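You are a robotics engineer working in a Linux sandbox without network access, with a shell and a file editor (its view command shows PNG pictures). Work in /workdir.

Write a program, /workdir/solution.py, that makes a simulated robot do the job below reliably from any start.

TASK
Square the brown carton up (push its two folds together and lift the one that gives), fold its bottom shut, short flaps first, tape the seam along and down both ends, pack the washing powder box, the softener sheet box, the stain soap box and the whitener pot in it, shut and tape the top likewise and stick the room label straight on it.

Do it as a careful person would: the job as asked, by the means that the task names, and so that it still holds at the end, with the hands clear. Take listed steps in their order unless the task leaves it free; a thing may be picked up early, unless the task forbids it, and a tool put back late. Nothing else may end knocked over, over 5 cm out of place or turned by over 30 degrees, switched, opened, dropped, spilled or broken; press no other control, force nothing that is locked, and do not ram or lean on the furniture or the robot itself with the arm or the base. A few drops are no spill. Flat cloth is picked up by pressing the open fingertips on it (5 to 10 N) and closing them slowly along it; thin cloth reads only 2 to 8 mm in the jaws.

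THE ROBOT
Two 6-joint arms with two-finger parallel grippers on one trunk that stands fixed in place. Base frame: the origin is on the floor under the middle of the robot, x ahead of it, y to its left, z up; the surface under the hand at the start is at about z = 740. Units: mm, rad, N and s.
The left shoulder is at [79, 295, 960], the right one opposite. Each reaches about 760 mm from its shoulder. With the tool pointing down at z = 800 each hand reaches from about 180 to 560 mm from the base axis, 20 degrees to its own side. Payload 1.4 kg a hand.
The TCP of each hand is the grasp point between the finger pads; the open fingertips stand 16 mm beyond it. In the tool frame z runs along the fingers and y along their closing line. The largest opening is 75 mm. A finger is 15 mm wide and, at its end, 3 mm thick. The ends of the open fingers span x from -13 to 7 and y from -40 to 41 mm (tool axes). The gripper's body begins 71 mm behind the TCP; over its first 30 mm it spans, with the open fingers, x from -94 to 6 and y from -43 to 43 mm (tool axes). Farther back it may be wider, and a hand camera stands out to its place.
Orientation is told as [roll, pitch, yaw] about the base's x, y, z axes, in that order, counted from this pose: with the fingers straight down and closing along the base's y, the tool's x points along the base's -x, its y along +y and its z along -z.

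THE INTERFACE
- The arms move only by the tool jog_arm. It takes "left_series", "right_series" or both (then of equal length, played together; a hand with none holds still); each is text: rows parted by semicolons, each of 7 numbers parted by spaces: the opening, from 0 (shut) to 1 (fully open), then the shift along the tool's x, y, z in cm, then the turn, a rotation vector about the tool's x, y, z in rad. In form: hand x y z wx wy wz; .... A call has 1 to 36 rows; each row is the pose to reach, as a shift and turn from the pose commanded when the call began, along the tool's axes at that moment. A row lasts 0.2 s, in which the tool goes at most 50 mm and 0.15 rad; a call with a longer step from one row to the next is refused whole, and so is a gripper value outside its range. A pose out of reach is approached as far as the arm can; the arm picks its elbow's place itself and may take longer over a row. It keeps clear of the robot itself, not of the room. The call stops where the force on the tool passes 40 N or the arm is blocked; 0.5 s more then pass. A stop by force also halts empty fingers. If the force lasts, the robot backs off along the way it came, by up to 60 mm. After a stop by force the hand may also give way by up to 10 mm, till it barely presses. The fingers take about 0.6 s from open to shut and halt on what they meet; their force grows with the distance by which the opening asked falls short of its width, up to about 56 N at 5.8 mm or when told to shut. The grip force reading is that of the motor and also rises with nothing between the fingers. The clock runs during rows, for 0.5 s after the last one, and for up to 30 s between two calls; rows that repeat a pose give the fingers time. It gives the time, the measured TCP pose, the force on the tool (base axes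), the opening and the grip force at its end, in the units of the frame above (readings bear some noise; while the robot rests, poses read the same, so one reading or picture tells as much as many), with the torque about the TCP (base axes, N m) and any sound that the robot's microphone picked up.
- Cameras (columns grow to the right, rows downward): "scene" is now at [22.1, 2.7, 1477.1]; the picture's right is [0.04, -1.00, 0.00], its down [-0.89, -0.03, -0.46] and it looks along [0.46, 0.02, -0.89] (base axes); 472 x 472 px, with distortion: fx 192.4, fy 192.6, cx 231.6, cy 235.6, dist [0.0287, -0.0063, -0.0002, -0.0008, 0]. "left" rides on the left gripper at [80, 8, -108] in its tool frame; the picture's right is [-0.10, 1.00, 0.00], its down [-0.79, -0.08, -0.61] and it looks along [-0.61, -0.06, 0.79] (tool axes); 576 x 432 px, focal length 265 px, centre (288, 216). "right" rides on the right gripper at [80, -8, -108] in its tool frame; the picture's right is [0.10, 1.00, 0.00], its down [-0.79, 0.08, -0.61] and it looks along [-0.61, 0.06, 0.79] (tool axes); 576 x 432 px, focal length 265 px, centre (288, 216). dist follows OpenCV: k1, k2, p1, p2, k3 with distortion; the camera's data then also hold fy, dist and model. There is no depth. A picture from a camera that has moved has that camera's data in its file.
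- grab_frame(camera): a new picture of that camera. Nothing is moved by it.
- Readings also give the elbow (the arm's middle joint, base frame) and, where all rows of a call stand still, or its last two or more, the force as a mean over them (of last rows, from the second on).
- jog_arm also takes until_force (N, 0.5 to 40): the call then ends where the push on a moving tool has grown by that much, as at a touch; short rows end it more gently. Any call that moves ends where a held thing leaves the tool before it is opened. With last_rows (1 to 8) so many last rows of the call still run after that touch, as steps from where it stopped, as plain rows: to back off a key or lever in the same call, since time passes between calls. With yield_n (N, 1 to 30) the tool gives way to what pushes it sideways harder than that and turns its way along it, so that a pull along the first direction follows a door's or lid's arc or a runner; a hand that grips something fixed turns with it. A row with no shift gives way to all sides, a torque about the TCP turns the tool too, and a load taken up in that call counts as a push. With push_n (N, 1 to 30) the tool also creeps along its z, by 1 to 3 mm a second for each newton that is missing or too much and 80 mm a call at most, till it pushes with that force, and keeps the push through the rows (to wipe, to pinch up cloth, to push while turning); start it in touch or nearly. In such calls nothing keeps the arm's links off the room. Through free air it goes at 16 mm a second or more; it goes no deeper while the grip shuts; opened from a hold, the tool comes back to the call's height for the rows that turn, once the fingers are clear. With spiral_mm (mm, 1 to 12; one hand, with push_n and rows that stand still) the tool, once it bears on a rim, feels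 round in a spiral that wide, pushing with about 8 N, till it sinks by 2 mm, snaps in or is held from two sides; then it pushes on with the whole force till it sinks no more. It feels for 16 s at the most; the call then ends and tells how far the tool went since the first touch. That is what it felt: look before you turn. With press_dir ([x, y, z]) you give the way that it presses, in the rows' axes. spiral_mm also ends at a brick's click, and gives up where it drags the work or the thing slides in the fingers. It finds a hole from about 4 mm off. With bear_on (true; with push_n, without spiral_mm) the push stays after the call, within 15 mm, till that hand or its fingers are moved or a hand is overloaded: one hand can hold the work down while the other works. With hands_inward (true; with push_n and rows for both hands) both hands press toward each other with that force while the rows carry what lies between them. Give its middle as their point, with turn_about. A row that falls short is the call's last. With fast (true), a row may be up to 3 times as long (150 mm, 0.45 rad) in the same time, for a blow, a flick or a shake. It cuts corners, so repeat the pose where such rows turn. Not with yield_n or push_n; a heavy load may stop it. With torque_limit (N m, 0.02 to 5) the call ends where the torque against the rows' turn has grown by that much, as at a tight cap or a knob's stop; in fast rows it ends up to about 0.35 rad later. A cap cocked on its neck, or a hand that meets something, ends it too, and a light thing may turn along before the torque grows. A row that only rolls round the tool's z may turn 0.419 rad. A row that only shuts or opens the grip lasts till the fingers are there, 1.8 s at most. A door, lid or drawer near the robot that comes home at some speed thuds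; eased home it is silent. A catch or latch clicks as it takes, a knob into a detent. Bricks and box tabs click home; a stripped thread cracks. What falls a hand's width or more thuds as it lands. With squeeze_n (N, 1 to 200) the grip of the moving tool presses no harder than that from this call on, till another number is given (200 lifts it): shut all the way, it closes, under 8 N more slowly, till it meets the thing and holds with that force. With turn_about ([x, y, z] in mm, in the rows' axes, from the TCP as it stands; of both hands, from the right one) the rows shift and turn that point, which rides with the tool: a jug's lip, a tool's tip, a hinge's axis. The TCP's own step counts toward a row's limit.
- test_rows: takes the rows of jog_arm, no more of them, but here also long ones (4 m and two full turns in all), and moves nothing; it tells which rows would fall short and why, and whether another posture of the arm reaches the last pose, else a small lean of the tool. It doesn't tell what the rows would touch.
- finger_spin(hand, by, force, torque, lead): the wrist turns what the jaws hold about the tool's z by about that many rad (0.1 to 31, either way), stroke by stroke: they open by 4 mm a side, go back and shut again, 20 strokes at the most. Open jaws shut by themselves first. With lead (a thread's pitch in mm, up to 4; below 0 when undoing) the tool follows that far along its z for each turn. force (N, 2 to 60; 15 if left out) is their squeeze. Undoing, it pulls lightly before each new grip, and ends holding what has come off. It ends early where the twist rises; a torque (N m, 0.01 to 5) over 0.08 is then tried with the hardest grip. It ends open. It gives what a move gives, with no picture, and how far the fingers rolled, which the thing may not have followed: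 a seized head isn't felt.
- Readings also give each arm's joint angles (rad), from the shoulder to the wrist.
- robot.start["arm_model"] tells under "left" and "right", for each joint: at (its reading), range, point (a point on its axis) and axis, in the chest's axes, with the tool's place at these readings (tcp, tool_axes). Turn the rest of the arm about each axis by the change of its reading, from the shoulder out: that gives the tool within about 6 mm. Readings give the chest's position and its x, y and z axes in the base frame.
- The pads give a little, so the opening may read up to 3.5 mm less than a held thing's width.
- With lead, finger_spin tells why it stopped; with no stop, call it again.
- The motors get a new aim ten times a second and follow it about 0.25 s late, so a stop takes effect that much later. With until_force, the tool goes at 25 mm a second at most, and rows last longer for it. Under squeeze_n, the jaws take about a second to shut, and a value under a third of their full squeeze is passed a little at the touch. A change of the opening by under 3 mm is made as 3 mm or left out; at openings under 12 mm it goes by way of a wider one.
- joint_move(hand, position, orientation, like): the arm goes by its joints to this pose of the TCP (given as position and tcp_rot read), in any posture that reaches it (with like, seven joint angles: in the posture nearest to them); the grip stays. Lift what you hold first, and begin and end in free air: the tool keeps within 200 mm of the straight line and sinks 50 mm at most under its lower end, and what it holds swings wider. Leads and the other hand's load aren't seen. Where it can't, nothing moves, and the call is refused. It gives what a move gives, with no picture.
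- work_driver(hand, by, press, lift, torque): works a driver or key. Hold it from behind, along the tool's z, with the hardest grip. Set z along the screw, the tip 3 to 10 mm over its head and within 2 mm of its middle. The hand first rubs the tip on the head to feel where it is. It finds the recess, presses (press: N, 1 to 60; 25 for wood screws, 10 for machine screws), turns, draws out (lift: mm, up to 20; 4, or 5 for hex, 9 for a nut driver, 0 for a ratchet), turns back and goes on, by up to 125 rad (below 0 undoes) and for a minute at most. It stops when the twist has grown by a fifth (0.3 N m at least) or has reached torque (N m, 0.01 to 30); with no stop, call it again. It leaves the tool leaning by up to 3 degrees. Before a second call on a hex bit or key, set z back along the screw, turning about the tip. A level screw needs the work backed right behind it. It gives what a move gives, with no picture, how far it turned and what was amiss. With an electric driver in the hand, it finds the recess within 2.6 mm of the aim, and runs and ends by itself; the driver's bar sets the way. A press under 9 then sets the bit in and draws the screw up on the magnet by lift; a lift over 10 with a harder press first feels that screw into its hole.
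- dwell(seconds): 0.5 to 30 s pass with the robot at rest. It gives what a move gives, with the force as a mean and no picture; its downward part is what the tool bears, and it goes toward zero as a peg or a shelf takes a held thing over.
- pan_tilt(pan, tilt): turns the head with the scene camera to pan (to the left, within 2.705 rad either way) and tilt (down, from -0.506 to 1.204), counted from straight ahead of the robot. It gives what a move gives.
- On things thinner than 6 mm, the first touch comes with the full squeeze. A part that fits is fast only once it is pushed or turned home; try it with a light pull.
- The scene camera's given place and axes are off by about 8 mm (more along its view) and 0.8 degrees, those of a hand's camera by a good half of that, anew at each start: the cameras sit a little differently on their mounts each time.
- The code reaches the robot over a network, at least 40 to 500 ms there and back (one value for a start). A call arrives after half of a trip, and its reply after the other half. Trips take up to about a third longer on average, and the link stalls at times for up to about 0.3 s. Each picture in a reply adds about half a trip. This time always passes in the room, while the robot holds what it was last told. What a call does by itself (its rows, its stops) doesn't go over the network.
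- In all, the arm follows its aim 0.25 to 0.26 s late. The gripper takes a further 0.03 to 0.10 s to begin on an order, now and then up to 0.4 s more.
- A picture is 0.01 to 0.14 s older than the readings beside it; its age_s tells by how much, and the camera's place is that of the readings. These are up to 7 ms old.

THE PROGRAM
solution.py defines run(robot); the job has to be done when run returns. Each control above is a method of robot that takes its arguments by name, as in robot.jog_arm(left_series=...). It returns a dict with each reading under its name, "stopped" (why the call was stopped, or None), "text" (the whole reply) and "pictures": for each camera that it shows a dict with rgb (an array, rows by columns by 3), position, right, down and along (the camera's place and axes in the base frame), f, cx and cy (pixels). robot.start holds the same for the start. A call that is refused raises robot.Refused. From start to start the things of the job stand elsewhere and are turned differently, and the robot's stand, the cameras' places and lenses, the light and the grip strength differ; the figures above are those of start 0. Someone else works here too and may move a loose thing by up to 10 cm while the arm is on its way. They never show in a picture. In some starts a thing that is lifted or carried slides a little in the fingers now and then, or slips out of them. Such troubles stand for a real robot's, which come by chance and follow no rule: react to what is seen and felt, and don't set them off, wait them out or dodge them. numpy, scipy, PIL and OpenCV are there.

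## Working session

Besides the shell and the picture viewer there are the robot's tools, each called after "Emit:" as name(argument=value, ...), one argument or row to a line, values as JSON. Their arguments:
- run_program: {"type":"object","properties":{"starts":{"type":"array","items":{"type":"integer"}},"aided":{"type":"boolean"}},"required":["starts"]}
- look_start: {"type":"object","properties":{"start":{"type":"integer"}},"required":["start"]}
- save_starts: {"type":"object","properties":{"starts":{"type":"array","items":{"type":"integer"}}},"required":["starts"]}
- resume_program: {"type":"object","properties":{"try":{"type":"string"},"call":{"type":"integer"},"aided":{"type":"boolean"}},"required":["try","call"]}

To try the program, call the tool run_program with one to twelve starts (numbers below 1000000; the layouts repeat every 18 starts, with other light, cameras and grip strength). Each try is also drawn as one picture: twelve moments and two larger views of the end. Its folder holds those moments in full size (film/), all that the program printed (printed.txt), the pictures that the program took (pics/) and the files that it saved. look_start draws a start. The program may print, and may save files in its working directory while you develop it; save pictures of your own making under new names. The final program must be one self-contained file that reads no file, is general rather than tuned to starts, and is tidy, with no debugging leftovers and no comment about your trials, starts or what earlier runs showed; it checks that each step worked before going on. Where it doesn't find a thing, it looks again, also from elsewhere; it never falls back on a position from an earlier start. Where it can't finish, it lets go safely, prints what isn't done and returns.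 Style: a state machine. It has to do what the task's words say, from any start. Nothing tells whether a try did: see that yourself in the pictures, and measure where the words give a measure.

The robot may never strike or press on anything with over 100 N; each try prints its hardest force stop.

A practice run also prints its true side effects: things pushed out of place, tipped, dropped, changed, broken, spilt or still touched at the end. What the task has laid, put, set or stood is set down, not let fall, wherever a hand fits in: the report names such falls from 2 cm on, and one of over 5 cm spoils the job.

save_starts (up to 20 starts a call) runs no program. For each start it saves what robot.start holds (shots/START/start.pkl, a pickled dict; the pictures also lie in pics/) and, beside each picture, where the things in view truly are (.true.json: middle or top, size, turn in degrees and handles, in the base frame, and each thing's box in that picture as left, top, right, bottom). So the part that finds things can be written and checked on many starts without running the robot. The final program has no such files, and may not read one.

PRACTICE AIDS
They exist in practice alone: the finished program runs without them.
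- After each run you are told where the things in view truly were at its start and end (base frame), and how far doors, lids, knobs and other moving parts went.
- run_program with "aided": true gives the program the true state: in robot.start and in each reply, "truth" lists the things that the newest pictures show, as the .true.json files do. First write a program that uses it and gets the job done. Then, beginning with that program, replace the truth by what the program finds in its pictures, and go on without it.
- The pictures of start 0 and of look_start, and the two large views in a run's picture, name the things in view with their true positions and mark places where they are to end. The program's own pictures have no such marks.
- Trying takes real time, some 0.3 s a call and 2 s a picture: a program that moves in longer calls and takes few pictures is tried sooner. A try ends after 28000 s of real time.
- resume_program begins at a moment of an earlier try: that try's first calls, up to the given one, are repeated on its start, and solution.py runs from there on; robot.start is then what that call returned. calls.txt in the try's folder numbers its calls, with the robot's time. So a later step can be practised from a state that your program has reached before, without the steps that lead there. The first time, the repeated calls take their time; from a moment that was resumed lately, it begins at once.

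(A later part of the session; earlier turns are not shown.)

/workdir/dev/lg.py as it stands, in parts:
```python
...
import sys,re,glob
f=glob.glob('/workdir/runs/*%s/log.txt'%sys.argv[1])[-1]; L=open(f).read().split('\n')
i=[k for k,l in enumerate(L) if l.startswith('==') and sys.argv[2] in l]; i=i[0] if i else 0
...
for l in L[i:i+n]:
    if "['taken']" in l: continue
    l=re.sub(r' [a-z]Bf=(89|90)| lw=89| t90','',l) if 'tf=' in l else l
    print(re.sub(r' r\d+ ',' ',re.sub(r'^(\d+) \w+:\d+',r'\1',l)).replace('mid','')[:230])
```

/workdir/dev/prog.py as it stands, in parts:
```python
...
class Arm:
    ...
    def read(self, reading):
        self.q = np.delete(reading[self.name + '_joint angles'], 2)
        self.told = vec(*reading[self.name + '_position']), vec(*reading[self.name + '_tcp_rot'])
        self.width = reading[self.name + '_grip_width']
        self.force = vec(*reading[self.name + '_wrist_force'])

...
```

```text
truly, at the end (base frame, mm): washing powder box middle [410.0, 239.0, 760.0], turned 102.0 degrees; brown carton inside top [380.0, -2.0, 818.0], turned -90.0 degrees; softener sheet box middle [327.0, 221.0, 757.0], turned 102.0 degrees; stain soap box middle [247.0, 159.0, 757.0], turned 102.0 degrees; whitener pot middle [229.0, 243.0, 764.0], turned 102.0 degrees; room label middle [620.0, -360.0, 815.0], turned -88.0 degrees; brown carton left wall middle [423.0, 33.0, 748.0], turned to 2.0 degrees (shut 90.0, open 0.0); red tape gun middle [395.0, -368.0, 772.0], turned -16.0 degrees; brown carton right wall middle [421.0, -188.0, 744.0], turned to 2.0 degrees (shut 90.0, open 0.0); brown carton left bottom flap middle [340.0, 33.0, 748.0], turned to 0.0 degrees (shut 90.0, open 0.0); brown carton right bottom flap middle [338.0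, -187.0, 744.0], turned to -0.0 degrees (shut 90.0, open 0.0); brown carton back wall middle [421.0, -152.0, 751.0], turned to 178.0 degrees (shut 90.0, open 0.0); goods tray middle [324.0, 220.0, 746.0], turned 102.0 degrees; brown carton front bottom flap middle [336.0, -2.0, 742.0], turned to 0.0 degrees (shut 90.0, open 0.0); brown carton left top flap middle [505.0, 32.0, 748.0], turned to 0.0 degrees (shut 90.0, open 0.0); brown carton right top flap middle [503.0, -188.0, 744.0], turned to 0.0 degrees (shut 90.0, open 0.0)
truly, parts that move: brown carton front bottom flap turns from 90 (shut) to 0 (open) degrees: 0 at the start, 0 to 0 on the way, 0 at the end; brown carton left bottom flap turns from 90 (shut) to 0 (open) degrees: 0 at the start, 0 to 0 on the way, 0 at the end; brown carton left wall turns from 90 (shut) to 0 (open) degrees: 2 at the start, 2 to 2 on the way, 2 at the end; brown carton back bottom flap turns from 90 (shut) to 0 (open) degrees: 0 at the start, 0 to 0 on the way, 0 at the end; brown carton back wall turns from 90 (shut) to 0 (open) degrees: 178 at the start, 178 to 178 on the way, 178 at the end; brown carton front top flap turns from 90 (shut) to 0 (open) degrees: 0 at the start, 0 to 0 on the way, 0 at the end; brown carton left top flap turns from 90 (shut) to 0 (open) degrees: 0 at the start, 0 to 0 on the way, 0 at the end; brown carton back top flap turns from 90 (shut) to 0 (open) degrees: 0 at the start, 0 to 0 on the way, -0 at the end
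open_carton: a finger did not get down to the table
TROUBLE 51 open_carton a finger did not get down to the table mid(422,-77,746) 
get_ready@0 calibrate@5 place_flat@39 open_carton@48 end@51 clock 127 real 110 mid(422,-77,746)

start 23: the program ran to its end; ended at 277 s after 141 calls; force stops 0; side effects: kit carton back bottom is still touched; kit carton front bottom is still touched; picture: runs/121_start23/film.png
truly, at the start (base frame, mm): brown carton middle [438.0, 42.0, 742.0], turned -90.0 degrees; washing powder box middle [526.0, 293.0, 760.0], turned -87.0 degrees; brown carton inside top [396.0, 42.0, 818.0], turned -90.0 degrees; softener sheet box middle [611.0, 298.0, 757.0], turned -87.0 degrees; stain soap box middle [699.0, 347.0, 757.0], turned -87.0 degrees; whitener pot middle [704.0, 261.0, 764.0], turned -87.0 degrees; room label middle [691.0, -411.0, 815.0], turned -71.0 degrees; brown carton back bottom flap middle [350.0, -107.0, 751.0], turned to 0.0 degrees (shut 90.0, open 0.0); brown carton front bottom flap middle [352.0, 43.0, 742.0], turned to 0.0 degrees (shut 90.0, open 0.0); brown carton left bottom flap middle [356.0, 78.0, 748.0], turned to 0.0 degrees (shut 90.0, open 0.0); brown carton back wall middle [437.0, -108.0, 751.0], turned to 178.0 degrees (shut 90.0, open 0.0); brown carton left wall middle [438.0, 77.0, 748.0], turned to 2.0 degrees (shut 90.0, open 0.0); brown carton back top flap middle [523.0, -109.0, 751.0], turned to 0.0 degrees (shut 90.0, open 0.0); brown carton front top flap middle [524.0, 41.0, 742.0], turned to 0.0 degrees (shut 90.0, open 0.0); brown carton left top flap middle [521.0, 76.0, 748.0], turned to 0.0 degrees (shut 90.0, open 0.0); goods tray middle [614.0, 298.0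, 746.0], turned -87.0 degrees
truly, at the end (base frame, mm): brown carton middle [427.0, 57.0, 868.0], turned 162.0 degrees; washing powder box middle [526.0, 293.0, 760.0], turned -87.0 degrees; brown carton inside top [404.0, -17.0, 908.0], turned 162.0 degrees; softener sheet box middle [611.0, 298.0, 757.0], turned -87.0 degrees; whitener pot middle [704.0, 261.0, 764.0], turned -87.0 degrees; room label middle [691.0, -411.0, 815.0], turned -71.0 degrees; brown carton back bottom flap middle [386.0, -93.0, 950.0], turned to 1.1 degrees (shut 90.0, open 0.0); brown carton front bottom flap middle [426.0, 51.0, 954.0], turned to 5.9 degrees (shut 90.0, open 0.0); brown carton back wall middle [387.0, -91.0, 864.0], turned to 87.6 degrees (shut 90.0, open 0.0); brown carton left bottom flap middle [488.0, -46.0, 938.0], turned to 42.8 degrees (shut 90.0, open 0.0); brown carton right bottom flap middle [337.0, 6.0, 908.0], turned to 92.5 degrees (shut 90.0, open 0.0); brown carton left wall middle [514.0, -51.0, 866.0], turned to 92.4 degrees (shut 90.0, open 0.0); brown carton back top flap middle [388.0, -89.0, 778.0], turned to 0.1 degrees (shut 90.0, open 0.0); brown carton right wall middle [301.0, 17.0, 866.0], turned to 92.4 degrees (shut 90.0, open 0.0); brown carton front top flap middle [428.0, 59.0, 781.0], turned to 0.0 degrees (shut 90.0, open 0.0); brown carton left top flap middle [514.0, -49.0, 783.0], turned to 0.0 degrees (shut 90.0, open 0.0)
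truly, parts that move: brown carton back bottom flap turns from 90 (shut) to 0 (open) degrees: 0 at the start, -1.9 to 4.7 on the way, 1.1 at the end; brown carton front bottom flap turns from 90 (shut) to 0 (open) degrees: 0 at the start, -14.1 to 5.9 on the way, 5.9 at the end; brown carton left bottom flap turns from 90 (shut) to 0 (open) degrees: 0 at the start, -19 to 75.7 on the way, 42.8 at the end; brown carton back wall turns from 90 (shut) to 0 (open) degrees: 178 at the start, 45 to 178 on the way, 87.6 at the end; brown carton left wall turns from 90 (shut) to 0 (open) degrees: 2 at the start, 2 to 135 on the way, 92.4 at the end; brown carton back top flap turns from 90 (shut) to 0 (open) degrees: 0 at the start, -0.5 to 0.3 on the way, 0.1 at the end; brown carton front top flap turns from 90 (shut) to 0 (open) degrees: 0 at the start, -0.5 to 1.5 on the way, 0 at the end; brown carton left top flap turns from 90 (shut) to 0 (open) degrees: 0 at the start, 0 to 0 on the way, 0 at the end
fold_long_flaps: something is in the way of a hand
TROUBLE 141 fold_long_flaps something is in the way of a hand mid(408,-19,865) y165 t91 fBf=5 lBf=42 lw=92 rBf=92
get_ready@0 calibrate@6 place_flat@38 open_carton@46 stand_up@70 square_up@77 fold_short_flaps@88 fold_long_flaps@135 end@141 clock 277 real 346 mid(408,-19,865) y165 t91 fBf=5 lBf=42 lw=92 rBf=92

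start 24: the program ran to its end; ended at 133 s after 56 calls; force stops 0; side effects: kit gun is still touched; picture: runs/121_start24/film.png
truly, at the start (base frame, mm): brown carton middle [427.0, 5.0, 742.0], turned -79.0 degrees; washing powder box middle [561.0, 439.0, 760.0], turned 159.0 degrees; brown carton inside top [386.0, -3.0, 818.0], turned -79.0 degrees; softener sheet box middle [530.0, 360.0, 757.0], turned 159.0 degrees; stain soap box middle [537.0, 259.0, 757.0], turned 159.0 degrees; whitener pot middle [457.0, 290.0, 764.0], turned 159.0 degrees; room label middle [658.0, -393.0, 815.0], turned -113.0 degrees; brown carton front bottom flap middle [343.0, -12.0, 742.0], turned to 0.0 degrees (shut 90.0, open 0.0); brown carton left bottom flap middle [340.0, 23.0, 748.0], turned to 0.0 degrees (shut 90.0, open 0.0); brown carton back bottom flap middle [373.0, -159.0, 751.0], turned to 0.0 degrees (shut 90.0, open 0.0); brown carton left wall middle [420.0, 40.0, 748.0], turned to 2.0 degrees (shut 90.0, open 0.0); brown carton back wall middle [457.0, -142.0, 751.0], turned to 178.0 degrees (shut 90.0, open 0.0); brown carton left top flap middle [501.0, 56.0, 748.0], turned to 0.0 degrees (shut 90.0, open 0.0); brown carton front top flap middle [512.0, 23.0, 742.0], turned to 0.0 degrees (shut 90.0, open 0.0); brown carton back top flap middle [542.0, -124.0, 751.0], turned to 0.0 degrees (shut 90.0, open 0.0); red tape gun middle [399.0, -333.0, 769.0], turned 8.0 degrees
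truly, at the end (base frame, mm): brown carton middle [401.0, 45.0, 742.0], turned -90.0 degrees; washing powder box middle [561.0, 439.0, 760.0], turned 159.0 degrees; brown carton inside top [359.0, 45.0, 818.0], turned -90.0 degrees; softener sheet box middle [530.0, 360.0, 757.0], turned 159.0 degrees; stain soap box middle [537.0, 259.0, 757.0], turned 159.0 degrees; whitener pot middle [457.0, 290.0, 764.0], turned 159.0 degrees; room label middle [658.0, -393.0, 815.0], turned -113.0 degrees; brown carton left wall middle [401.0, 80.0, 748.0], turned to 2.0 degrees (shut 90.0, open 0.0); red tape gun middle [398.0, -329.0, 772.0], turned 7.0 degrees; brown carton right wall middle [401.0, -140.0, 744.0], turned to 2.0 degrees (shut 90.0, open 0.0); brown carton left bottom flap middle [318.0, 80.0, 748.0], turned to 0.0 degrees (shut 90.0, open 0.0); brown carton right bottom flap middle [319.0, -140.0, 744.0], turned to -0.0 degrees (shut 90.0, open 0.0); brown carton left top flap middle [483.0, 80.0, 748.0], turned to 0.0 degrees (shut 90.0, open 0.0); brown carton back wall middle [401.0, -105.0, 751.0], turned to 178.0 degrees (shut 90.0, open 0.0); brown carton front bottom flap middle [314.0, 45.0, 742.0], turned to 0.0 degrees (shut 90.0, open 0.0); brown carton right top flap middle [484.0, -140.0, 744.0], turned to -0.0 degrees (shut 90.0, open 0.0)
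truly, parts that move: brown carton front bottom flap turns from 90 (shut) to 0 (open) degrees: 0 at the start, 0 to 0 on the way, 0 at the end; brown carton left bottom flap turns from 90 (shut) to 0 (open) degrees: 0 at the start, 0 to 0 on the way, 0 at the end; brown carton back bottom flap turns from 90 (shut) to 0 (open) degrees: 0 at the start, 0 to 0 on the way, 0 at the end; brown carton left wall turns from 90 (shut) to 0 (open) degrees: 2 at the start, 2 to 2 on the way, 2 at the end; brown carton back wall turns from 90 (shut) to 0 (open) degrees: 178 at the start, 178 to 178 on the way, 178 at the end; brown carton left top flap turns from 90 (shut) to 0 (open) degrees: 0 at the start, 0 to 0 on the way, 0 at the end; brown carton front top flap turns from 90 (shut) to 0 (open) degrees: 0 at the start, 0 to 0 on the way, 0 at the end; brown carton back top flap turns from 90 (shut) to 0 (open) degrees: 0 at the start, 0 to 0 on the way, 0 at the end
open_carton: a finger did not get down to the table
TROUBLE 56 open_carton a finger did not get down to the table mid(401,-30,746) y-90 t0 
get_ready@0 calibrate@6 place_flat@37 open_carton@53 end@56 clock 133 real 119 mid(401,-30,746) y-90 t0

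start 25: the program ran to its end; ended at 914 s after 492 calls; force stops 0; side effects: kit carton back top is still touched; kit carton front top is still touched; kit gun is still touched; picture: runs/121_start25/film.png
truly, at the start (base frame, mm): brown carton middle [410.0, -59.0, 742.0], turned -76.0 degrees; washing powder box middle [344.0, 316.0, 760.0], turned -125.0 degrees; brown carton inside top [369.0, -69.0, 818.0], turned -76.0 degrees; softener sheet box middle [413.0, 267.0, 757.0], turned -125.0 degrees; stain soap box middle [512.0, 249.0, 757.0], turned -125.0 degrees; whitener pot middle [463.0, 179.0, 764.0], turned -125.0 degrees; room label middle [641.0, -505.0, 815.0], turned -79.0 degrees; brown carton front bottom flap middle [326.0, -79.0, 742.0], turned to 0.0 degrees (shut 90.0, open 0.0); brown carton left bottom flap middle [322.0, -44.0, 748.0], turned to 0.0 degrees (shut 90.0, open 0.0); brown carton back bottom flap middle [362.0, -225.0, 751.0], turned to 0.0 degrees (shut 90.0, open 0.0); brown carton left wall middle [402.0, -25.0, 748.0], turned to 2.0 degrees (shut 90.0, open 0.0); brown carton back wall middle [446.0, -204.0, 751.0], turned to 178.0 degrees (shut 90.0, open 0.0); brown carton front top flap middle [494.0, -38.0, 742.0], turned to 0.0 degrees (shut 90.0, open 0.0); brown carton left top flap middle [482.0, -5.0, 748.0], turned to 0.0 degrees (shut 90.0, open 0.0); brown carton back top flap middle [530.0, -184.0, 751.0], turned to 0.0 degrees (shut 90.0, open 0.0); red tape gun middle [415.0, -407.0, 769.0], turned -6.0 degrees
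truly, at the end (base frame, mm): brown carton middle [428.0, 54.0, 790.0], turned -25.0 degrees; washing powder box middle [408.0, 19.0, 763.0], turned 155.0 degrees; softener sheet box middle [373.0, -44.0, 759.0], turned 158.0 degrees; stain soap box middle [374.0, -36.0, 785.0], turned -115.0 degrees; whitener pot middle [408.0, 16.0, 799.0], turned -131.0 degrees; brown carton left top flap middle [332.0, 16.0, 834.0], turned to 90.0 degrees (shut 90.0, open 0.0); red tape gun middle [545.0, -85.0, 945.0], turned -24.0 degrees; brown carton front top flap middle [412.0, 20.0, 838.0], turned to 89.6 degrees (shut 90.0, open 0.0); brown carton left wall middle [297.0, 31.0, 790.0], turned to 87.4 degrees (shut 90.0, open 0.0); brown carton back top flap middle [385.0, -53.0, 838.0], turned to 90.3 degrees (shut 90.0, open 0.0); brown carton left bottom flap middle [332.0, 16.0, 745.0], turned to 89.7 degrees (shut 90.0, open 0.0); brown carton back wall middle [369.0, -87.0, 790.0], turned to 92.6 degrees (shut 90.0, open 0.0); brown carton front bottom flap middle [412.0, 20.0, 742.0], turned to 90.0 degrees (shut 90.0, open 0.0); brown carton back bottom flap middle [385.0, -53.0, 742.0], turned to 90.0 degrees (shut 90.0, open 0.0); brown carton right top flap middle [464.0, -49.0, 834.0], turned to 90.0 degrees (shut 90.0, open 0.0); brown carton right bottom flap middle [464.0, -49.0, 745.0], turned to 89.7 degrees (shut 90.0, open 0.0)
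truly, parts that move: brown carton front bottom flap turns from 90 (shut) to 0 (open) degrees: 0 at the start, -13.2 to 90.4 on the way, 90 at the end; brown carton left bottom flap turns from 90 (shut) to 0 (open) degrees: 0 at the start, -18.8 to 152.3 on the way, 89.7 at the end; brown carton back bottom flap turns from 90 (shut) to 0 (open) degrees: 0 at the start, -2.6 to 90.4 on the way, 90 at the end; brown carton left wall turns from 90 (shut) to 0 (open) degrees: 2 at the start, 2 to 135 on the way, 87.4 at the end; brown carton back wall turns from 90 (shut) to 0 (open) degrees: 178 at the start, 45 to 178 on the way, 92.6 at the end; brown carton front top flap turns from 90 (shut) to 0 (open) degrees: 0 at the start, -1.2 to 90.3 on the way, 89.6 at the end; brown carton left top flap turns from 90 (shut) to 0 (open) degrees: 0 at the start, -101.2 to 106.2 on the way, 90 at the end; brown carton back top flap turns from 90 (shut) to 0 (open) degrees: 0 at the start, -0.1 to 90.3 on the way, 90.3 at the end
tape_far_end: the tape tore
TROUBLE 492 tape_far_end the tape tore mid(398,-16,790) y-25 t90 bBf=90 btf=90 fBf=90 ftf=89 lBf=89 ltf=90 lw=87 rtf=90
get_ready@0 calibrate@5 place_flat@39 open_carton@56 stand_up@80 square_up@87 fold_short_flaps@97 fold_long_flaps@140 take_gun@154 tape_far_end@175 tape_seam@196 tape_near_end@224 lay_gun_down@242 tip_over@248 turn_upright@270 bend_near_flap_out@277 pick_good@295 stow_good@307 pick_good@320 stow_good@329 pick_good@341 stow_good@348 pick_good@360 stow_good@369 shut_top@382 fold_short_top_flaps@391 fold_long_top_flaps@436 take_gun@468 tape_far_end@477 end@492 clock 913 real 1242 mid(398,-16,790) y-25 t90 bBf=90 btf=90 fBf=90 ftf=89 lBf=89 ltf=90 lw=87 rtf=90

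start 26: the program ran to its end; ended at 799 s after 459 calls; force stops 0; side effects: kit carton is still touched; kit carton back top is still touched; kit carton front top is still touched; picture: runs/121_start26/film.png
truly, at the start (base frame, mm): brown carton middle [295.0, 4.0, 742.0], turned -113.0 degrees; washing powder box middle [421.0, 340.0, 760.0], turned 116.0 degrees; brown carton inside top [256.0, 20.0, 818.0], turned -113.0 degrees; softener sheet box middle [344.0, 303.0, 757.0], turned 116.0 degrees; stain soap box middle [281.0, 224.0, 757.0], turned 116.0 degrees; whitener pot middle [244.0, 301.0, 764.0], turned 116.0 degrees; room label middle [549.0, -405.0, 815.0], turned -91.0 degrees; goods tray middle [341.0, 301.0, 746.0], turned 116.0 degrees; brown carton left wall middle [309.0, 36.0, 748.0], turned to 2.0 degrees (shut 90.0, open 0.0); brown carton left bottom flap middle [233.0, 68.0, 748.0], turned to 0.0 degrees (shut 90.0, open 0.0); brown carton front bottom flap middle [216.0, 37.0, 742.0], turned to 0.0 degrees (shut 90.0, open 0.0); brown carton back wall middle [236.0, -134.0, 751.0], turned to 178.0 degrees (shut 90.0, open 0.0); brown carton left top flap middle [385.0, 4.0, 748.0], turned to 0.0 degrees (shut 90.0, open 0.0); brown carton front top flap middle [375.0, -30.0, 742.0], turned to 0.0 degrees (shut 90.0, open 0.0); brown carton back bottom flap middle [157.0, -100.0, 751.0], turned to 0.0 degrees (shut 90.0, open 0.0); brown carton back top flap middle [316.0, -168.0, 751.0], turned to 0.0 degrees (shut 90.0, open 0.0)
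truly, at the end (base frame, mm): brown carton middle [458.0, 51.0, 790.0], turned -27.0 degrees; washing powder box middle [440.0, 16.0, 763.0], turned 152.0 degrees; brown carton inside top [423.0, -17.0, 748.0], turned -27.0 degrees; softener sheet box middle [404.0, -43.0, 760.0], turned 154.0 degrees; stain soap box middle [405.0, -43.0, 786.0], turned 66.0 degrees; whitener pot middle [441.0, 15.0, 799.0], turned 148.0 degrees; room label middle [549.0, -405.0, 815.0], turned -91.0 degrees; brown carton back top flap middle [394.0, -86.0, 876.0], turned to 2.7 degrees (shut 90.0, open 0.0); brown carton front top flap middle [457.0, 50.0, 876.0], turned to 2.4 degrees (shut 90.0, open 0.0); brown carton left top flap middle [330.0, 31.0, 872.0], turned to 5.9 degrees (shut 90.0, open 0.0); brown carton back wall middle [393.0, -88.0, 790.0], turned to 92.5 degrees (shut 90.0, open 0.0); brown carton left wall middle [326.0, 33.0, 790.0], turned to 87.5 degrees (shut 90.0, open 0.0); brown carton front bottom flap middle [441.0, 17.0, 742.0], turned to 90.0 degrees (shut 90.0, open 0.0); brown carton left bottom flap middle [361.0, 17.0, 745.0], turned to 89.7 degrees (shut 90.0, open 0.0); brown carton back bottom flap middle [411.0, -54.0, 742.0], turned to 90.0 degrees (shut 90.0, open 0.0); brown carton right top flap middle [491.0, -54.0, 836.0], turned to 87.8 degrees (shut 90.0, open 0.0)
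truly, parts that move: brown carton left wall turns from 90 (shut) to 0 (open) degrees: 2 at the start, 2 to 135 on the way, 87.5 at the end; brown carton left bottom flap turns from 90 (shut) to 0 (open) degrees: 0 at the start, -19 to 159.6 on the way, 89.7 at the end; brown carton front bottom flap turns from 90 (shut) to 0 (open) degrees: 0 at the start, -11.6 to 90.4 on the way, 90 at the end; brown carton back wall turns from 90 (shut) to 0 (open) degrees: 178 at the start, 45 to 178 on the way, 92.5 at the end; brown carton left top flap turns from 90 (shut) to 0 (open) degrees: 0 at the start, -99 to 26.6 on the way, 5.9 at the end; brown carton front top flap turns from 90 (shut) to 0 (open) degrees: 0 at the start, -1 to 10.3 on the way, 2.4 at the end; brown carton back bottom flap turns from 90 (shut) to 0 (open) degrees: 0 at the start, -3.9 to 90.4 on the way, 90 at the end; brown carton back top flap turns from 90 (shut) to 0 (open) degrees: 0 at the start, -0.1 to 3.8 on the way, 2.7 at the end
fold_long_top_flaps: something is in the way of a hand
TROUBLE 459 fold_long_top_flaps something is in the way of a hand mid(425,-18,790) y-27 t90 bBf=90 btf=2 fBf=90 lBf=89 ltf=5 lw=87 rtf=87
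get_ready@0 calibrate@6 place_flat@39 open_carton@56 stand_up@80 square_up@87 fold_short_flaps@97 fold_long_flaps@144 take_gun@161 tape_far_end@184 tape_seam@204 tape_near_end@232 lay_gun_down@249 tip_over@255 turn_upright@277 bend_near_flap_out@284 pick_good@302 stow_good@312 pick_good@325 stow_good@334 pick_good@346 stow_good@355 pick_good@368 stow_good@377 shut_top@389 fold_short_top_flaps@398 fold_long_top_flaps@446 end@459 clock 799 real 1058 mid(425,-18,790) y-27 t90 bBf=90 btf=2 fBf=90 lBf=89 ltf=5 lw=87 rtf=87

start 28: the program ran to its end; ended at 239 s after 89 calls; force stops 0; side effects: kit carton left bottom is still touched; picture: runs/121_start28/film.png
truly, at the start (base frame, mm): brown carton middle [440.0, -88.0, 742.0], turned -70.0 degrees; washing powder box middle [458.0, 327.0, 760.0], turned -125.0 degrees; brown carton inside top [401.0, -102.0, 818.0], turned -70.0 degrees; softener sheet box middle [528.0, 278.0, 757.0], turned -125.0 degrees; stain soap box middle [627.0, 260.0, 757.0], turned -125.0 degrees; whitener pot middle [577.0, 190.0, 764.0], turned -125.0 degrees; room label middle [722.0, -501.0, 815.0], turned -92.0 degrees; brown carton left bottom flap middle [351.0, -84.0, 748.0], turned to 0.0 degrees (shut 90.0, open 0.0); brown carton front bottom flap middle [359.0, -118.0, 742.0], turned to 0.0 degrees (shut 90.0, open 0.0); brown carton left wall middle [428.0, -55.0, 748.0], turned to 2.0 degrees (shut 90.0, open 0.0); brown carton back bottom flap middle [412.0, -258.0, 751.0], turned to 0.0 degrees (shut 90.0, open 0.0); brown carton left top flap middle [505.0, -26.0, 748.0], turned to 0.0 degrees (shut 90.0, open 0.0); brown carton back wall middle [493.0, -228.0, 751.0], turned to 178.0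 degrees (shut 90.0, open 0.0); brown carton front top flap middle [521.0, -57.0, 742.0], turned to 0.0 degrees (shut 90.0, open 0.0); brown carton back top flap middle [574.0, -198.0, 751.0], turned to 0.0 degrees (shut 90.0, open 0.0); goods tray middle [530.0, 276.0, 746.0], turned -125.0 degrees
truly, at the end (base frame, mm): brown carton middle [409.0, 37.0, 896.0], turned 178.0 degrees; washing powder box middle [458.0, 327.0, 760.0], turned -125.0 degrees; brown carton inside top [402.0, -39.0, 939.0], turned 178.0 degrees; softener sheet box middle [528.0, 278.0, 757.0], turned -125.0 degrees; stain soap box middle [627.0, 260.0, 757.0], turned -125.0 degrees; whitener pot middle [577.0, 190.0, 764.0], turned -125.0 degrees; brown carton left bottom flap middle [517.0, -42.0, 992.0], turned to -13.7 degrees (shut 90.0, open 0.0); brown carton left wall middle [517.0, -43.0, 910.0], turned to 89.3 degrees (shut 90.0, open 0.0); brown carton front bottom flap middle [399.0, 39.0, 982.0], turned to -1.3 degrees (shut 90.0, open 0.0); brown carton back bottom flap middle [393.0, -115.0, 984.0], turned to 0.1 degrees (shut 90.0, open 0.0); brown carton left top flap middle [527.0, -45.0, 828.0], turned to 0.1 degrees (shut 90.0, open 0.0); brown carton back wall middle [403.0, -117.0, 898.0], turned to 90.7 degrees (shut 90.0, open 0.0); brown carton front top flap middle [419.0, 35.0, 810.0], turned to 0.1 degrees (shut 90.0, open 0.0); brown carton right bottom flap middle [286.0, -35.0, 966.0], turned to 0.8 degrees (shut 90.0, open 0.0); brown carton back top flap middle [413.0, -118.0, 812.0], turned to -0.0 degrees (shut 90.0, open 0.0); brown carton right wall middle [295.0, -37.0, 884.0], turned to 89.3 degrees (shut 90.0, open 0.0)
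truly, parts that move: brown carton left bottom flap turns from 90 (shut) to 0 (open) degrees: 0 at the start, -18.4 to 0.1 on the way, -13.7 at the end; brown carton front bottom flap turns from 90 (shut) to 0 (open) degrees: 0 at the start, -12.2 to 0.4 on the way, -1.3 at the end; brown carton left wall turns from 90 (shut) to 0 (open) degrees: 2 at the start, 2 to 135 on the way, 89.3 at the end; brown carton back bottom flap turns from 90 (shut) to 0 (open) degrees: 0 at the start, 0 to 0.5 on the way, 0.1 at the end; brown carton left top flap turns from 90 (shut) to 0 (open) degrees: 0 at the start, 0 to 0.1 on the way, 0.1 at the end; brown carton back wall turns from 90 (shut) to 0 (open) degrees: 178 at the start, 45 to 178 on the way, 90.7 at the end; brown carton front top flap turns from 90 (shut) to 0 (open) degrees: 0 at the start, 0 to 0.1 on the way, 0.1 at the end; brown carton back top flap turns from 90 (shut) to 0 (open) degrees: 0 at the start, 0 to 0 on the way, -0 at the end
square_up: the right hand cannot reach [534. -22. 988.]
TROUBLE 89 square_up the right hand cannot reach [534. -22. 988.] mid(406,-40,897) y178 t89 lBf=-13 lw=89
get_ready@0 calibrate@5 place_flat@40 open_carton@49 stand_up@73 square_up@80 end@89 clock 239 real 264 mid(406,-40,897) y178 t89 lBf=-13 lw=89

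start 29: the program ran to its end; ended at 1230 s after 633 calls; force stops 0; side effects: none; picture: runs/121_start29/film.png
truly, at the start (base frame, mm): brown carton middle [417.0, 17.0, 742.0], turned -82.0 degrees; washing powder box middle [493.0, 278.0, 760.0], turned 6.0 degrees; brown carton inside top [376.0, 11.0, 818.0], turned -82.0 degrees; softener sheet box middle [485.0, 363.0, 757.0], turned 6.0 degrees; stain soap box middle [433.0, 449.0, 757.0], turned 6.0 degrees; whitener pot middle [518.0, 457.0, 764.0], turned 6.0 degrees; room label middle [632.0, -403.0, 815.0], turned -91.0 degrees; brown carton front bottom flap middle [332.0, 4.0, 742.0], turned to 0.0 degrees (shut 90.0, open 0.0); brown carton left bottom flap middle [331.0, 40.0, 748.0], turned to 0.0 degrees (shut 90.0, open 0.0); brown carton back bottom flap middle [354.0, -144.0, 751.0], turned to 0.0 degrees (shut 90.0, open 0.0); brown carton left wall middle [412.0, 52.0, 748.0], turned to 2.0 degrees (shut 90.0, open 0.0); brown carton back wall middle [439.0, -131.0, 751.0], turned to 178.0 degrees (shut 90.0, open 0.0); brown carton left top flap middle [494.0, 64.0, 748.0], turned to 0.0 degrees (shut 90.0, open 0.0); brown carton front top flap middle [503.0, 29.0, 742.0], turned to 0.0 degrees (shut 90.0, open 0.0); brown carton back top flap middle [525.0, -119.0, 751.0], turned to 0.0 degrees (shut 90.0, open 0.0); goods tray middle [484.0, 366.0, 746.0], turned 6.0 degrees
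truly, at the end (base frame, mm): brown carton middle [421.0, 63.0, 790.0], turned -14.0 degrees; washing powder box middle [409.0, 24.0, 763.0], turned -16.0 degrees; brown carton inside top [402.0, -11.0, 748.0], turned -14.0 degrees; softener sheet box middle [383.0, -41.0, 759.0], turned -13.0 degrees; stain soap box middle [384.0, -40.0, 785.0], turned 76.0 degrees; whitener pot middle [398.0, 25.0, 799.0], turned 9.0 degrees; room label middle [413.0, 15.0, 840.0], turned -103.0 degrees; red tape gun middle [426.0, -397.0, 769.0], turned 23.0 degrees; goods tray middle [485.0, 366.0, 746.0], turned 6.0 degrees
truly, parts that move: brown carton front bottom flap turns from 90 (shut) to 0 (open) degrees: 0 at the start, -13.1 to 90.5 on the way, 90 at the end; brown carton left bottom flap turns from 90 (shut) to 0 (open) degrees: 0 at the start, -18.3 to 155.5 on the way, 89.7 at the end; brown carton back bottom flap turns from 90 (shut) to 0 (open) degrees: 0 at the start, -1.6 to 90.5 on the way, 90 at the end; brown carton left wall turns from 90 (shut) to 0 (open) degrees: 2 at the start, 2 to 135 on the way, 88.2 at the end; brown carton back wall turns from 90 (shut) to 0 (open) degrees: 178 at the start, 45 to 178 on the way, 91.8 at the end; brown carton left top flap turns from 90 (shut) to 0 (open) degrees: 0 at the start, -101.7 to 100.2 on the way, 90 at the end; brown carton front top flap turns from 90 (shut) to 0 (open) degrees: 0 at the start, -1.4 to 90.4 on the way, 90.3 at the end; brown carton back top flap turns from 90 (shut) to 0 (open) degrees: 0 at the start, 0 to 90.4 on the way, 90.2 at the end
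pick_good: the softener sheet box is not in the hand
get_ready@0 calibrate@6 place_flat@37 open_carton@53 stand_up@77 square_up@84 fold_short_flaps@94 fold_long_flaps@140 take_gun@155 tape_far_end@178 tape_seam@199 tape_near_end@226 lay_gun_down@245 tip_over@251 turn_upright@273 bend_near_flap_out@280 pick_good@298 stow_good@308 pick_good@320 pick_again@328 pick_good@330 stow_good@339 pick_good@352 stow_good@360 pick_good@373 stow_good@380 shut_top@392 fold_short_top_flaps@401 fold_long_top_flaps@447 take_gun@480 tape_far_end@491 tape_seam@512 tape_near_end@541 lay_gun_down@559 return_gun@565 take_label@579 stick_label@592 press_label@611 end@633 clock 1229 real 1659 F(421,63,790) y-14 t90 room l[413,15,840] y-103 t0 [839,840]

start 30: the program ran to its end; ended at 907 s after 517 calls; force stops 0; side effects: kit carton back top is still touched; kit carton front top is still touched; kit gun is still touched; picture: runs/121_start30/film.png
truly, at the start (base frame, mm): washing powder box middle [558.0, 283.0, 760.0], turned 77.0 degrees; brown carton inside top [293.0, 19.0, 818.0], turned -97.0 degrees; softener sheet box middle [475.0, 302.0, 757.0], turned 77.0 degrees; stain soap box middle [377.0, 280.0, 757.0], turned 77.0 degrees; whitener pot middle [396.0, 364.0, 764.0], turned 77.0 degrees; room label middle [576.0, -403.0, 815.0], turned -82.0 degrees; brown carton front bottom flap middle [249.0, 24.0, 742.0], turned to 0.0 degrees (shut 90.0, open 0.0); brown carton back bottom flap middle [230.0, -124.0, 751.0], turned to 0.0 degrees (shut 90.0, open 0.0); brown carton left bottom flap middle [257.0, 59.0, 748.0], turned to 0.0 degrees (shut 90.0, open 0.0); brown carton back wall middle [316.0, -135.0, 751.0], turned to 178.0 degrees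 (shut 90.0, open 0.0); brown carton left wall middle [339.0, 48.0, 748.0], turned to 2.0 degrees (shut 90.0, open 0.0); brown carton front top flap middle [420.0, 3.0, 742.0], turned to 0.0 degrees (shut 90.0, open 0.0); brown carton left top flap middle [421.0, 38.0, 748.0], turned to 0.0 degrees (shut 90.0, open 0.0); brown carton back top flap middle [402.0, -146.0, 751.0], turned to 0.0 degrees (shut 90.0, open 0.0); red tape gun middle [341.0, -372.0, 769.0], turned -3.0 degrees; goods tray middle [473.0, 302.0, 746.0], turned 77.0 degrees
truly, at the end (base frame, mm): brown carton middle [435.0, 62.0, 790.0], turned -18.0 degrees; washing powder box middle [412.0, 27.0, 763.0], turned 160.0 degrees; brown carton inside top [411.0, -10.0, 748.0], turned -18.0 degrees; softener sheet box middle [391.0, -43.0, 759.0], turned 163.0 degrees; stain soap box middle [390.0, -35.0, 785.0], turned 72.0 degrees; whitener pot middle [412.0, 25.0, 799.0], turned 78.0 degrees; room label middle [576.0, -403.0, 815.0], turned -82.0 degrees; brown carton left top flap middle [345.0, 13.0, 834.0], turned to 90.0 degrees (shut 90.0, open 0.0); brown carton left wall middle [308.0, 24.0, 790.0], turned to 87.4 degrees (shut 90.0, open 0.0); red tape gun middle [567.0, -59.0, 955.0], turned -29.0 degrees; brown carton front top flap middle [423.0, 26.0, 838.0], turned to 89.4 degrees (shut 90.0, open 0.0); brown carton back top flap middle [405.0, -49.0, 838.0], turned to 90.3 degrees (shut 90.0, open 0.0); brown carton left bottom flap middle [345.0, 13.0, 745.0], turned to 89.7 degrees (shut 90.0, open 0.0); brown carton back wall middle [393.0, -85.0, 790.0], turned to 92.6 degrees (shut 90.0, open 0.0); brown carton front bottom flap middle [423.0, 26.0, 742.0], turned to 90.0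 degrees (shut 90.0, open 0.0); brown carton back bottom flap middle [405.0, -49.0, 742.0], turned to 90.0 degrees (shut 90.0, open 0.0)
truly, parts that move: brown carton front bottom flap turns from 90 (shut) to 0 (open) degrees: 0 at the start, -11 to 90.4 on the way, 90 at the end; brown carton back bottom flap turns from 90 (shut) to 0 (open) degrees: 0 at the start, -3.1 to 90.4 on the way, 90 at the end; brown carton left bottom flap turns from 90 (shut) to 0 (open) degrees: 0 at the start, -19.1 to 156.4 on the way, 89.7 at the end; brown carton back wall turns from 90 (shut) to 0 (open) degrees: 178 at the start, 45 to 178 on the way, 92.6 at the end; brown carton left wall turns from 90 (shut) to 0 (open) degrees: 2 at the start, 2 to 135 on the way, 87.4 at the end; brown carton front top flap turns from 90 (shut) to 0 (open) degrees: 0 at the start, -1.5 to 90.3 on the way, 89.4 at the end; brown carton left top flap turns from 90 (shut) to 0 (open) degrees: 0 at the start, -100.4 to 105.2 on the way, 90 at the end; brown carton back top flap turns from 90 (shut) to 0 (open) degrees: 0 at the start, 0 to 90.3 on the way, 90.3 at the end
pick_good: the washing powder box is not in the hand
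tape_far_end: the tape tore
TROUBLE 517 tape_far_end the tape tore mid(414,-11,790) y-18 t90 bBf=90 btf=90 fBf=90 ftf=89 lBf=89 ltf=90 lw=87
get_ready@0 calibrate@6 place_flat@38 open_carton@54 stand_up@79 square_up@86 fold_short_flaps@96 fold_long_flaps@141 take_gun@155 tape_far_end@176 tape_seam@197 tape_near_end@227 lay_gun_down@245 tip_over@251 turn_upright@273 bend_near_flap_out@280 pick_good@298 pick_again@310 pick_good@312 stow_good@328 pick_good@340 stow_good@349 pick_good@362 stow_good@374 pick_good@386 stow_good@395 shut_top@407 fold_short_top_flaps@416 fold_long_top_flaps@458 take_gun@491 tape_far_end@502 end@517 clock 907 real 1177 mid(414,-11,790) y-18 t90 bBf=90 btf=90 fBf=90 ftf=89 lBf=89 ltf=90 lw=87

start 31: the program ran to its end; ended at 960 s after 488 calls; force stops 0; side effects: kit carton back top is still touched; kit carton front top is still touched; kit gun is still touched; picture: runs/121_start31/film.png
truly, at the start (base frame, mm): brown carton middle [390.0, -6.0, 742.0], turned -92.0 degrees; washing powder box middle [384.0, 212.0, 760.0], turned -20.0 degrees; brown carton inside top [348.0, -5.0, 818.0], turned -92.0 degrees; softener sheet box middle [413.0, 292.0, 757.0], turned -20.0 degrees; stain soap box middle [404.0, 392.0, 757.0], turned -20.0 degrees; whitener pot middle [485.0, 363.0, 764.0], turned -20.0 degrees; room label middle [628.0, -446.0, 815.0], turned -79.0 degrees; brown carton back bottom flap middle [299.0, -153.0, 751.0], turned to 0.0 degrees (shut 90.0, open 0.0); brown carton back wall middle [385.0, -156.0, 751.0], turned to 178.0 degrees (shut 90.0, open 0.0); brown carton front bottom flap middle [304.0, -3.0, 742.0], turned to 0.0 degrees (shut 90.0, open 0.0); brown carton left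 bottom flap middle [309.0, 32.0, 748.0], turned to 0.0 degrees (shut 90.0, open 0.0); brown carton left wall middle [392.0, 29.0, 748.0], turned to 2.0 degrees (shut 90.0, open 0.0); brown carton back top flap middle [471.0, -159.0, 751.0], turned to 0.0 degrees (shut 90.0, open 0.0); brown carton front top flap middle [477.0, -9.0, 742.0], turned to 0.0 degrees (shut 90.0, open 0.0); brown carton left top flap middle [474.0, 26.0, 748.0], turned to 0.0 degrees (shut 90.0, open 0.0); goods tray middle [414.0, 295.0, 746.0], turned -20.0 degrees
truly, at the end (base frame, mm): brown carton middle [429.0, 57.0, 790.0], turned -19.0 degrees; washing powder box middle [405.0, 24.0, 763.0], turned -19.0 degrees; brown carton inside top [404.0, -15.0, 748.0], turned -19.0 degrees; softener sheet box middle [382.0, -39.0, 759.0], turned -17.0 degrees; stain soap box middle [382.0, -40.0, 785.0], turned -105.0 degrees; whitener pot middle [405.0, 23.0, 799.0], turned -17.0 degrees; room label middle [628.0, -446.0, 815.0], turned -79.0 degrees; brown carton left top flap middle [337.0, 10.0, 834.0], turned to 90.0 degrees (shut 90.0, open 0.0); brown carton left wall middle [301.0, 21.0, 790.0], turned to 88.1 degrees (shut 90.0, open 0.0); red tape gun middle [563.0, -63.0, 946.0], turned -36.0 degrees; brown carton front top flap middle [417.0, 21.0, 838.0], turned to 89.7 degrees (shut 90.0, open 0.0); brown carton back top flap middle [395.0, -53.0, 838.0], turned to 90.3 degrees (shut 90.0, open 0.0); brown carton left bottom flap middle [337.0, 10.0, 745.0], turned to 89.7 degrees (shut 90.0, open 0.0); brown carton back wall middle [383.0, -89.0, 790.0], turned to 91.9 degrees (shut 90.0, open 0.0); brown carton front bottom flap middle [417.0, 21.0, 742.0], turned to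 90.0 degrees (shut 90.0, open 0.0); brown carton back bottom flap middle [395.0, -53.0, 742.0], turned to 90.0 degrees (shut 90.0, open 0.0)
truly, parts that move: brown carton back bottom flap turns from 90 (shut) to 0 (open) degrees: 0 at the start, -0.4 to 90.4 on the way, 90 at the end; brown carton back wall turns from 90 (shut) to 0 (open) degrees: 178 at the start, 45 to 178 on the way, 91.9 at the end; brown carton front bottom flap turns from 90 (shut) to 0 (open) degrees: 0 at the start, -13.7 to 90.4 on the way, 90 at the end; brown carton left bottom flap turns from 90 (shut) to 0 (open) degrees: 0 at the start, -19.3 to 151.1 on the way, 89.7 at the end; brown carton left wall turns from 90 (shut) to 0 (open) degrees: 2 at the start, 2 to 135 on the way, 88.1 at the end; brown carton back top flap turns from 90 (shut) to 0 (open) degrees: 0 at the start, 0 to 90.4 on the way, 90.3 at the end; brown carton front top flap turns from 90 (shut) to 0 (open) degrees: 0 at the start, -2.8 to 90.3 on the way, 89.7 at the end; brown carton left top flap turns from 90 (shut) to 0 (open) degrees: 0 at the start, -97.6 to 101.3 on the way, 90 at the end
tape_far_end: the tape tore
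TROUBLE 488 tape_far_end the tape tore mid(406,-16,790) y-19 t90 bBf=90 btf=90 fBf=90 ftf=89 lBf=89 ltf=90 lw=88
get_ready@0 calibrate@5 place_flat@39 open_carton@47 stand_up@71 square_up@78 fold_short_flaps@88 fold_long_flaps@131 take_gun@146 tape_far_end@169 tape_seam@190 tape_near_end@217 lay_gun_down@235 tip_over@241 turn_upright@263 bend_near_flap_out@270 pick_good@288 stow_good@298 pick_good@311 stow_good@320 pick_good@332 stow_good@341 pick_good@354 stow_good@363 shut_top@375 fold_short_top_flaps@384 fold_long_top_flaps@429 take_gun@462 tape_far_end@473 end@488 clock 960 real 1261 mid(406,-16,790) y-19 t90 bBf=90 btf=90 fBf=90 ftf=89 lBf=89 ltf=90 lw=88

start 32: the program ran to its end; ended at 278 s after 137 calls; force stops 0; side effects: kit carton back bottom is still touched; kit carton front bottom is still touched; picture: runs/121_start32/film.png
truly, at the start (base frame, mm): brown carton middle [407.0, -31.0, 742.0], turned -95.0 degrees; washing powder box middle [547.0, 277.0, 760.0], turned 100.0 degrees; brown carton inside top [365.0, -28.0, 818.0], turned -95.0 degrees; softener sheet box middle [463.0, 263.0, 757.0], turned 100.0 degrees; stain soap box middle [381.0, 204.0, 757.0], turned 100.0 degrees; whitener pot middle [366.0, 289.0, 764.0], turned 100.0 degrees; room label middle [619.0, -370.0, 815.0], turned -90.0 degrees; brown carton back bottom flap middle [307.0, -173.0, 751.0], turned to 0.0 degrees (shut 90.0, open 0.0); brown carton back wall middle [393.0, -181.0, 751.0], turned to 178.0 degrees (shut 90.0, open 0.0); brown carton front bottom flap middle [321.0, -24.0, 742.0], turned to 0.0 degrees (shut 90.0, open 0.0); brown carton left bottom flap middle [328.0, 11.0, 748.0], turned to 0.0 degrees (shut 90.0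, open 0.0); brown carton left wall middle [410.0, 4.0, 748.0], turned to 2.0 degrees (shut 90.0, open 0.0); brown carton back top flap middle [479.0, -188.0, 751.0], turned to 0.0 degrees (shut 90.0, open 0.0); brown carton front top flap middle [493.0, -39.0, 742.0], turned to 0.0 degrees (shut 90.0, open 0.0); brown carton left top flap middle [492.0, -4.0, 748.0], turned to 0.0 degrees (shut 90.0, open 0.0); red tape gun middle [416.0, -380.0, 769.0], turned 0.0 degrees
truly, at the end (base frame, mm): washing powder box middle [547.0, 277.0, 760.0], turned 100.0 degrees; brown carton inside top [408.0, -41.0, 906.0], turned -176.0 degrees; softener sheet box middle [463.0, 263.0, 757.0], turned 100.0 degrees; stain soap box middle [381.0, 204.0, 757.0], turned 100.0 degrees; whitener pot middle [366.0, 289.0, 764.0], turned 100.0 degrees; room label middle [619.0, -370.0, 815.0], turned -90.0 degrees; brown carton front bottom flap middle [402.0, 34.0, 950.0], turned to 2.3 degrees (shut 90.0, open 0.0); brown carton back bottom flap middle [407.0, -116.0, 950.0], turned to 2.9 degrees (shut 90.0, open 0.0); brown carton back wall middle [407.0, -118.0, 864.0], turned to 92.6 degrees (shut 90.0, open 0.0); brown carton right bottom flap middle [331.0, -48.0, 908.0], turned to 90.8 degrees (shut 90.0, open 0.0); brown carton left bottom flap middle [510.0, -33.0, 946.0], turned to 8.6 degrees (shut 90.0, open 0.0); brown carton left wall middle [516.0, -33.0, 864.0], turned to 87.4 degrees (shut 90.0, open 0.0); brown carton right wall middle [293.0, -49.0, 864.0], turned to 87.4 degrees (shut 90.0, open 0.0); brown carton front top flap middle [402.0, 35.0, 778.0], turned to 1.2 degrees (shut 90.0, open 0.0); brown carton back top flap middle [407.0, -118.0, 778.0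], turned to 0.3 degrees (shut 90.0, open 0.0); brown carton left top flap middle [516.0, -33.0, 782.0], turned to 0.0 degrees (shut 90.0, open 0.0)
truly, parts that move: brown carton back bottom flap turns from 90 (shut) to 0 (open) degrees: 0 at the start, -2.3 to 2.9 on the way, 2.9 at the end; brown carton back wall turns from 90 (shut) to 0 (open) degrees: 178 at the start, 45 to 178 on the way, 92.6 at the end; brown carton front bottom flap turns from 90 (shut) to 0 (open) degrees: 0 at the start, -14.1 to 2.5 on the way, 2.3 at the end; brown carton left bottom flap turns from 90 (shut) to 0 (open) degrees: 0 at the start, -18.6 to 31 on the way, 8.6 at the end; brown carton left wall turns from 90 (shut) to 0 (open) degrees: 2 at the start, 2 to 135 on the way, 87.4 at the end; brown carton back top flap turns from 90 (shut) to 0 (open) degrees: 0 at the start, -0.3 to 0.3 on the way, 0.3 at the end; brown carton front top flap turns from 90 (shut) to 0 (open) degrees: 0 at the start, 0 to 1.2 on the way, 1.2 at the end; brown carton left top flap turns from 90 (shut) to 0 (open) degrees: 0 at the start, 0 to 0 on the way, 0 at the end
fold_long_flaps: something is in the way of a hand
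TROUBLE 137 fold_long_flaps something is in the way of a hand mid(404,-41,864) y-176 t90 bBf=2 lBf=8 lw=87 rBf=90
get_ready@0 calibrate@5 place_flat@38 open_carton@46 stand_up@70 square_up@77 fold_short_flaps@87 fold_long_flaps@130 end@137 clock 278 real 343 mid(404,-41,864) y-176 t90 bBf=2 lBf=8 lw=87 rBf=90
```

```bash
cd /workdir; cat > dev/lg2.py <<'E'
"""lg2.py RUN FROM TO: log lines by call number, without flap angles unless F=1"""
import sys,re,glob,os
f=glob.glob('/workdir/runs/*%s/log.txt'%sys.argv[1])[-1]; a,b=int(sys.argv[2]),int(sys.argv[3]); n=0
for l in open(f).read().split('\n'):
    m=re.match(r'(?:== |  # )?(\d+)',l)
    if m: n=int(m.group(1))
    if not a<=n<=b or "['taken']" in l: continue
    keep=os.environ.get('F','')
    l=re.sub(r' (\w[Bt]f|lw)=-?\d+',lambda m:m.group(0) if m.group(1) in keep.split(',') else '',l)
    l=re.sub(r' t(89|90|91)\b','',l)
    if l.startswith('  #'): l='     '+l.split('[',1)[1].replace("'",'')[:-1]
    print(re.sub(r' r\d+ ',' ',re.sub(r'^(\d+) \w+:\d+',r'\1',l)).replace('mid','')[:200])
E
python dev/lg2.py 121_start25 479 492; echo; python dev/lg2.py 121_start31 481 488; echo;  python dev/lg2.py 121_start29 499 512
```

```text
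479 G[65,-5,66] b73 roll-2 f[0,0,2] true[61,-12,65] (398,-16,790) y-25
   fit see_hold:1505 [-0.1  0.7 -0.1 -1.2  0.1  0.4] 161 / 237 (398,-16,790) y-25
481 l[334,23,922] e[-2,2,-2] w73 F4 (398,-16,790) y-25
482 l[330,25,885] e[-6,4,-4] w73 F4 (398,-16,790) y-25
483 l[334,22,870] e[-6,3,-6] w68 F6 (398,-16,790) y-25
484 l[336,25,853] e[-6,7,-9] w53 F9 (398,-16,790) y-25
485 l[335,26,840] e[-7,10,-7] w46 F21 (398,-16,790) y-25
486 l[335,25,840] e[-8,12,-7] w46 F18 (398,-16,790) y-25
487 G[144,-13,-31] b85 roll-2 f[0,1,0] true[137,-21,-28] (398,-16,790) y-25
488 G[139,-6,-48] b88 roll-1 f[0,2,-1] true[134,-13,-44] (398,-16,790) y-25
489 G[136,2,-49] b87 roll-0 f[0,1,-1] true[130,-3,-44] (398,-16,790) y-25
     heard: rip, snap, rip
490 G[136,1,-60] b87 roll-0 f[-3,1,0] true[131,-6,-56] l[335,26,841] e[-1,5,-3] w47 F14 (398,-16,790) y-25
491 G[129,3,-58] b87 roll-0 f[-8,-1,1] true[131,-6,-55] l[337,27,842] e[1,6,-2] w47 F11 (398,-16,790) y-25
     heard: snap, rip
492 G[129,2,-48] b86 roll0 f[-8,-1,2] true[131,-7,-45] l[337,27,842] e[1,6,-2] w47 F12 (398,-16,790) y-25
TROUBLE the tape tore


481 l[332,12,837] e[-10,9,-8] w46 F19 (406,-16,790) y-19
482 l[333,12,838] e[-11,10,-8] w46 F16 (406,-16,790) y-19
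483 G[144,-9,-28] b85 roll-4 f[0,1,1] true[140,-11,-32] (406,-16,790) y-19
484 G[137,-6,-51] b88 roll-3 f[0,1,0] true[135,-6,-55] (406,-16,790) y-19
485 G[134,-1,-52] b88 roll-3 f[0,1,-1] true[133,-2,-56] (406,-16,790) y-19
     heard: rip
486 G[133,-1,-60] b87 roll-3 f[-3,1,0] true[134,-3,-64] l[332,12,838] e[-4,3,-6] w46 F13 (406,-16,790) y-19
     heard: rip
487 G[130,2,-57] b87 roll-2 f[-8,0,0] true[132,3,-61] l[334,12,838] e[-2,4,-6] w46 F12 (406,-16,790) y-19
     heard: snap, rip
488 G[129,7,-39] b86 roll-2 f[-8,-1,1] true[131,3,-43] l[335,12,839] e[-1,4,-5] w46 F12 (406,-16,790) y-19
TROUBLE the tape tore


499 l[331,5,840] e[-7,7,-6] w46 F21 (406,-11,790) y-13
500 l[331,4,840] e[-8,8,-6] w46 F19 (406,-11,790) y-13
501 G[148,-7,-29] b84 roll-2 f[0,0,1] true[139,0,-29] (406,-11,790) y-13
502 G[139,-3,-52] b88 roll-2 f[0,0,1] true[133,2,-51] (406,-11,790) y-13
503 G[139,-2,-58] b87 roll-1 f[0,0,1] true[132,9,-58] (406,-11,790) y-13
504 G[139,-2,-56] b87 roll-2 f[-1,0,1] true[131,4,-56] (406,-11,790) y-13
505 G[138,0,-53] b87 roll-1 f[-1,0,2] true[132,10,-54] (406,-11,790) y-13
     heard: rip
506 G[138,-1,-50] b85 roll-1 f[-4,1,0] true[132,4,-51] l[331,5,841] e[-2,2,-3] w46 F13 (406,-11,790) y-13
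507 G[133,2,-51] b85 roll-1 f[-9,0,0] true[130,4,-50] l[334,6,841] e[0,3,-3] w46 F14 (406,-11,790) y-13
     heard: rip
508 G[130,7,-34] b83 roll-0 f[-9,-2,2] true[130,11,-36] l[334,6,841] e[0,3,-3] w46 F13 (406,-11,790) y-13
509 G[131,3,-26] b82 roll0 f[-9,-2,2] true[131,8,-27] l[333,6,841] e[0,4,-3] w46 F13 (406,-11,790) y-14
     heard: rip
510 G[130,2,-19] b82 roll0 f[-9,-2,2] true[130,6,-20] l[333,6,841] e[0,4,-3] w46 F14 (406,-11,790) y-14
511 G[130,0,-17] b81 roll-0 f[-9,-2,3] true[131,5,-18] l[333,5,842] e[0,3,-2] w46 F14 (405,-11,790) y-14
512 G[132,1,-18] b82 roll-1 f[-1,-1,1] true[132,7,-19] l[328,5,839] e[-5,3,-5] w46 F18 (405,-11,790) y-14
== 512 tape_seam clock 1000
```

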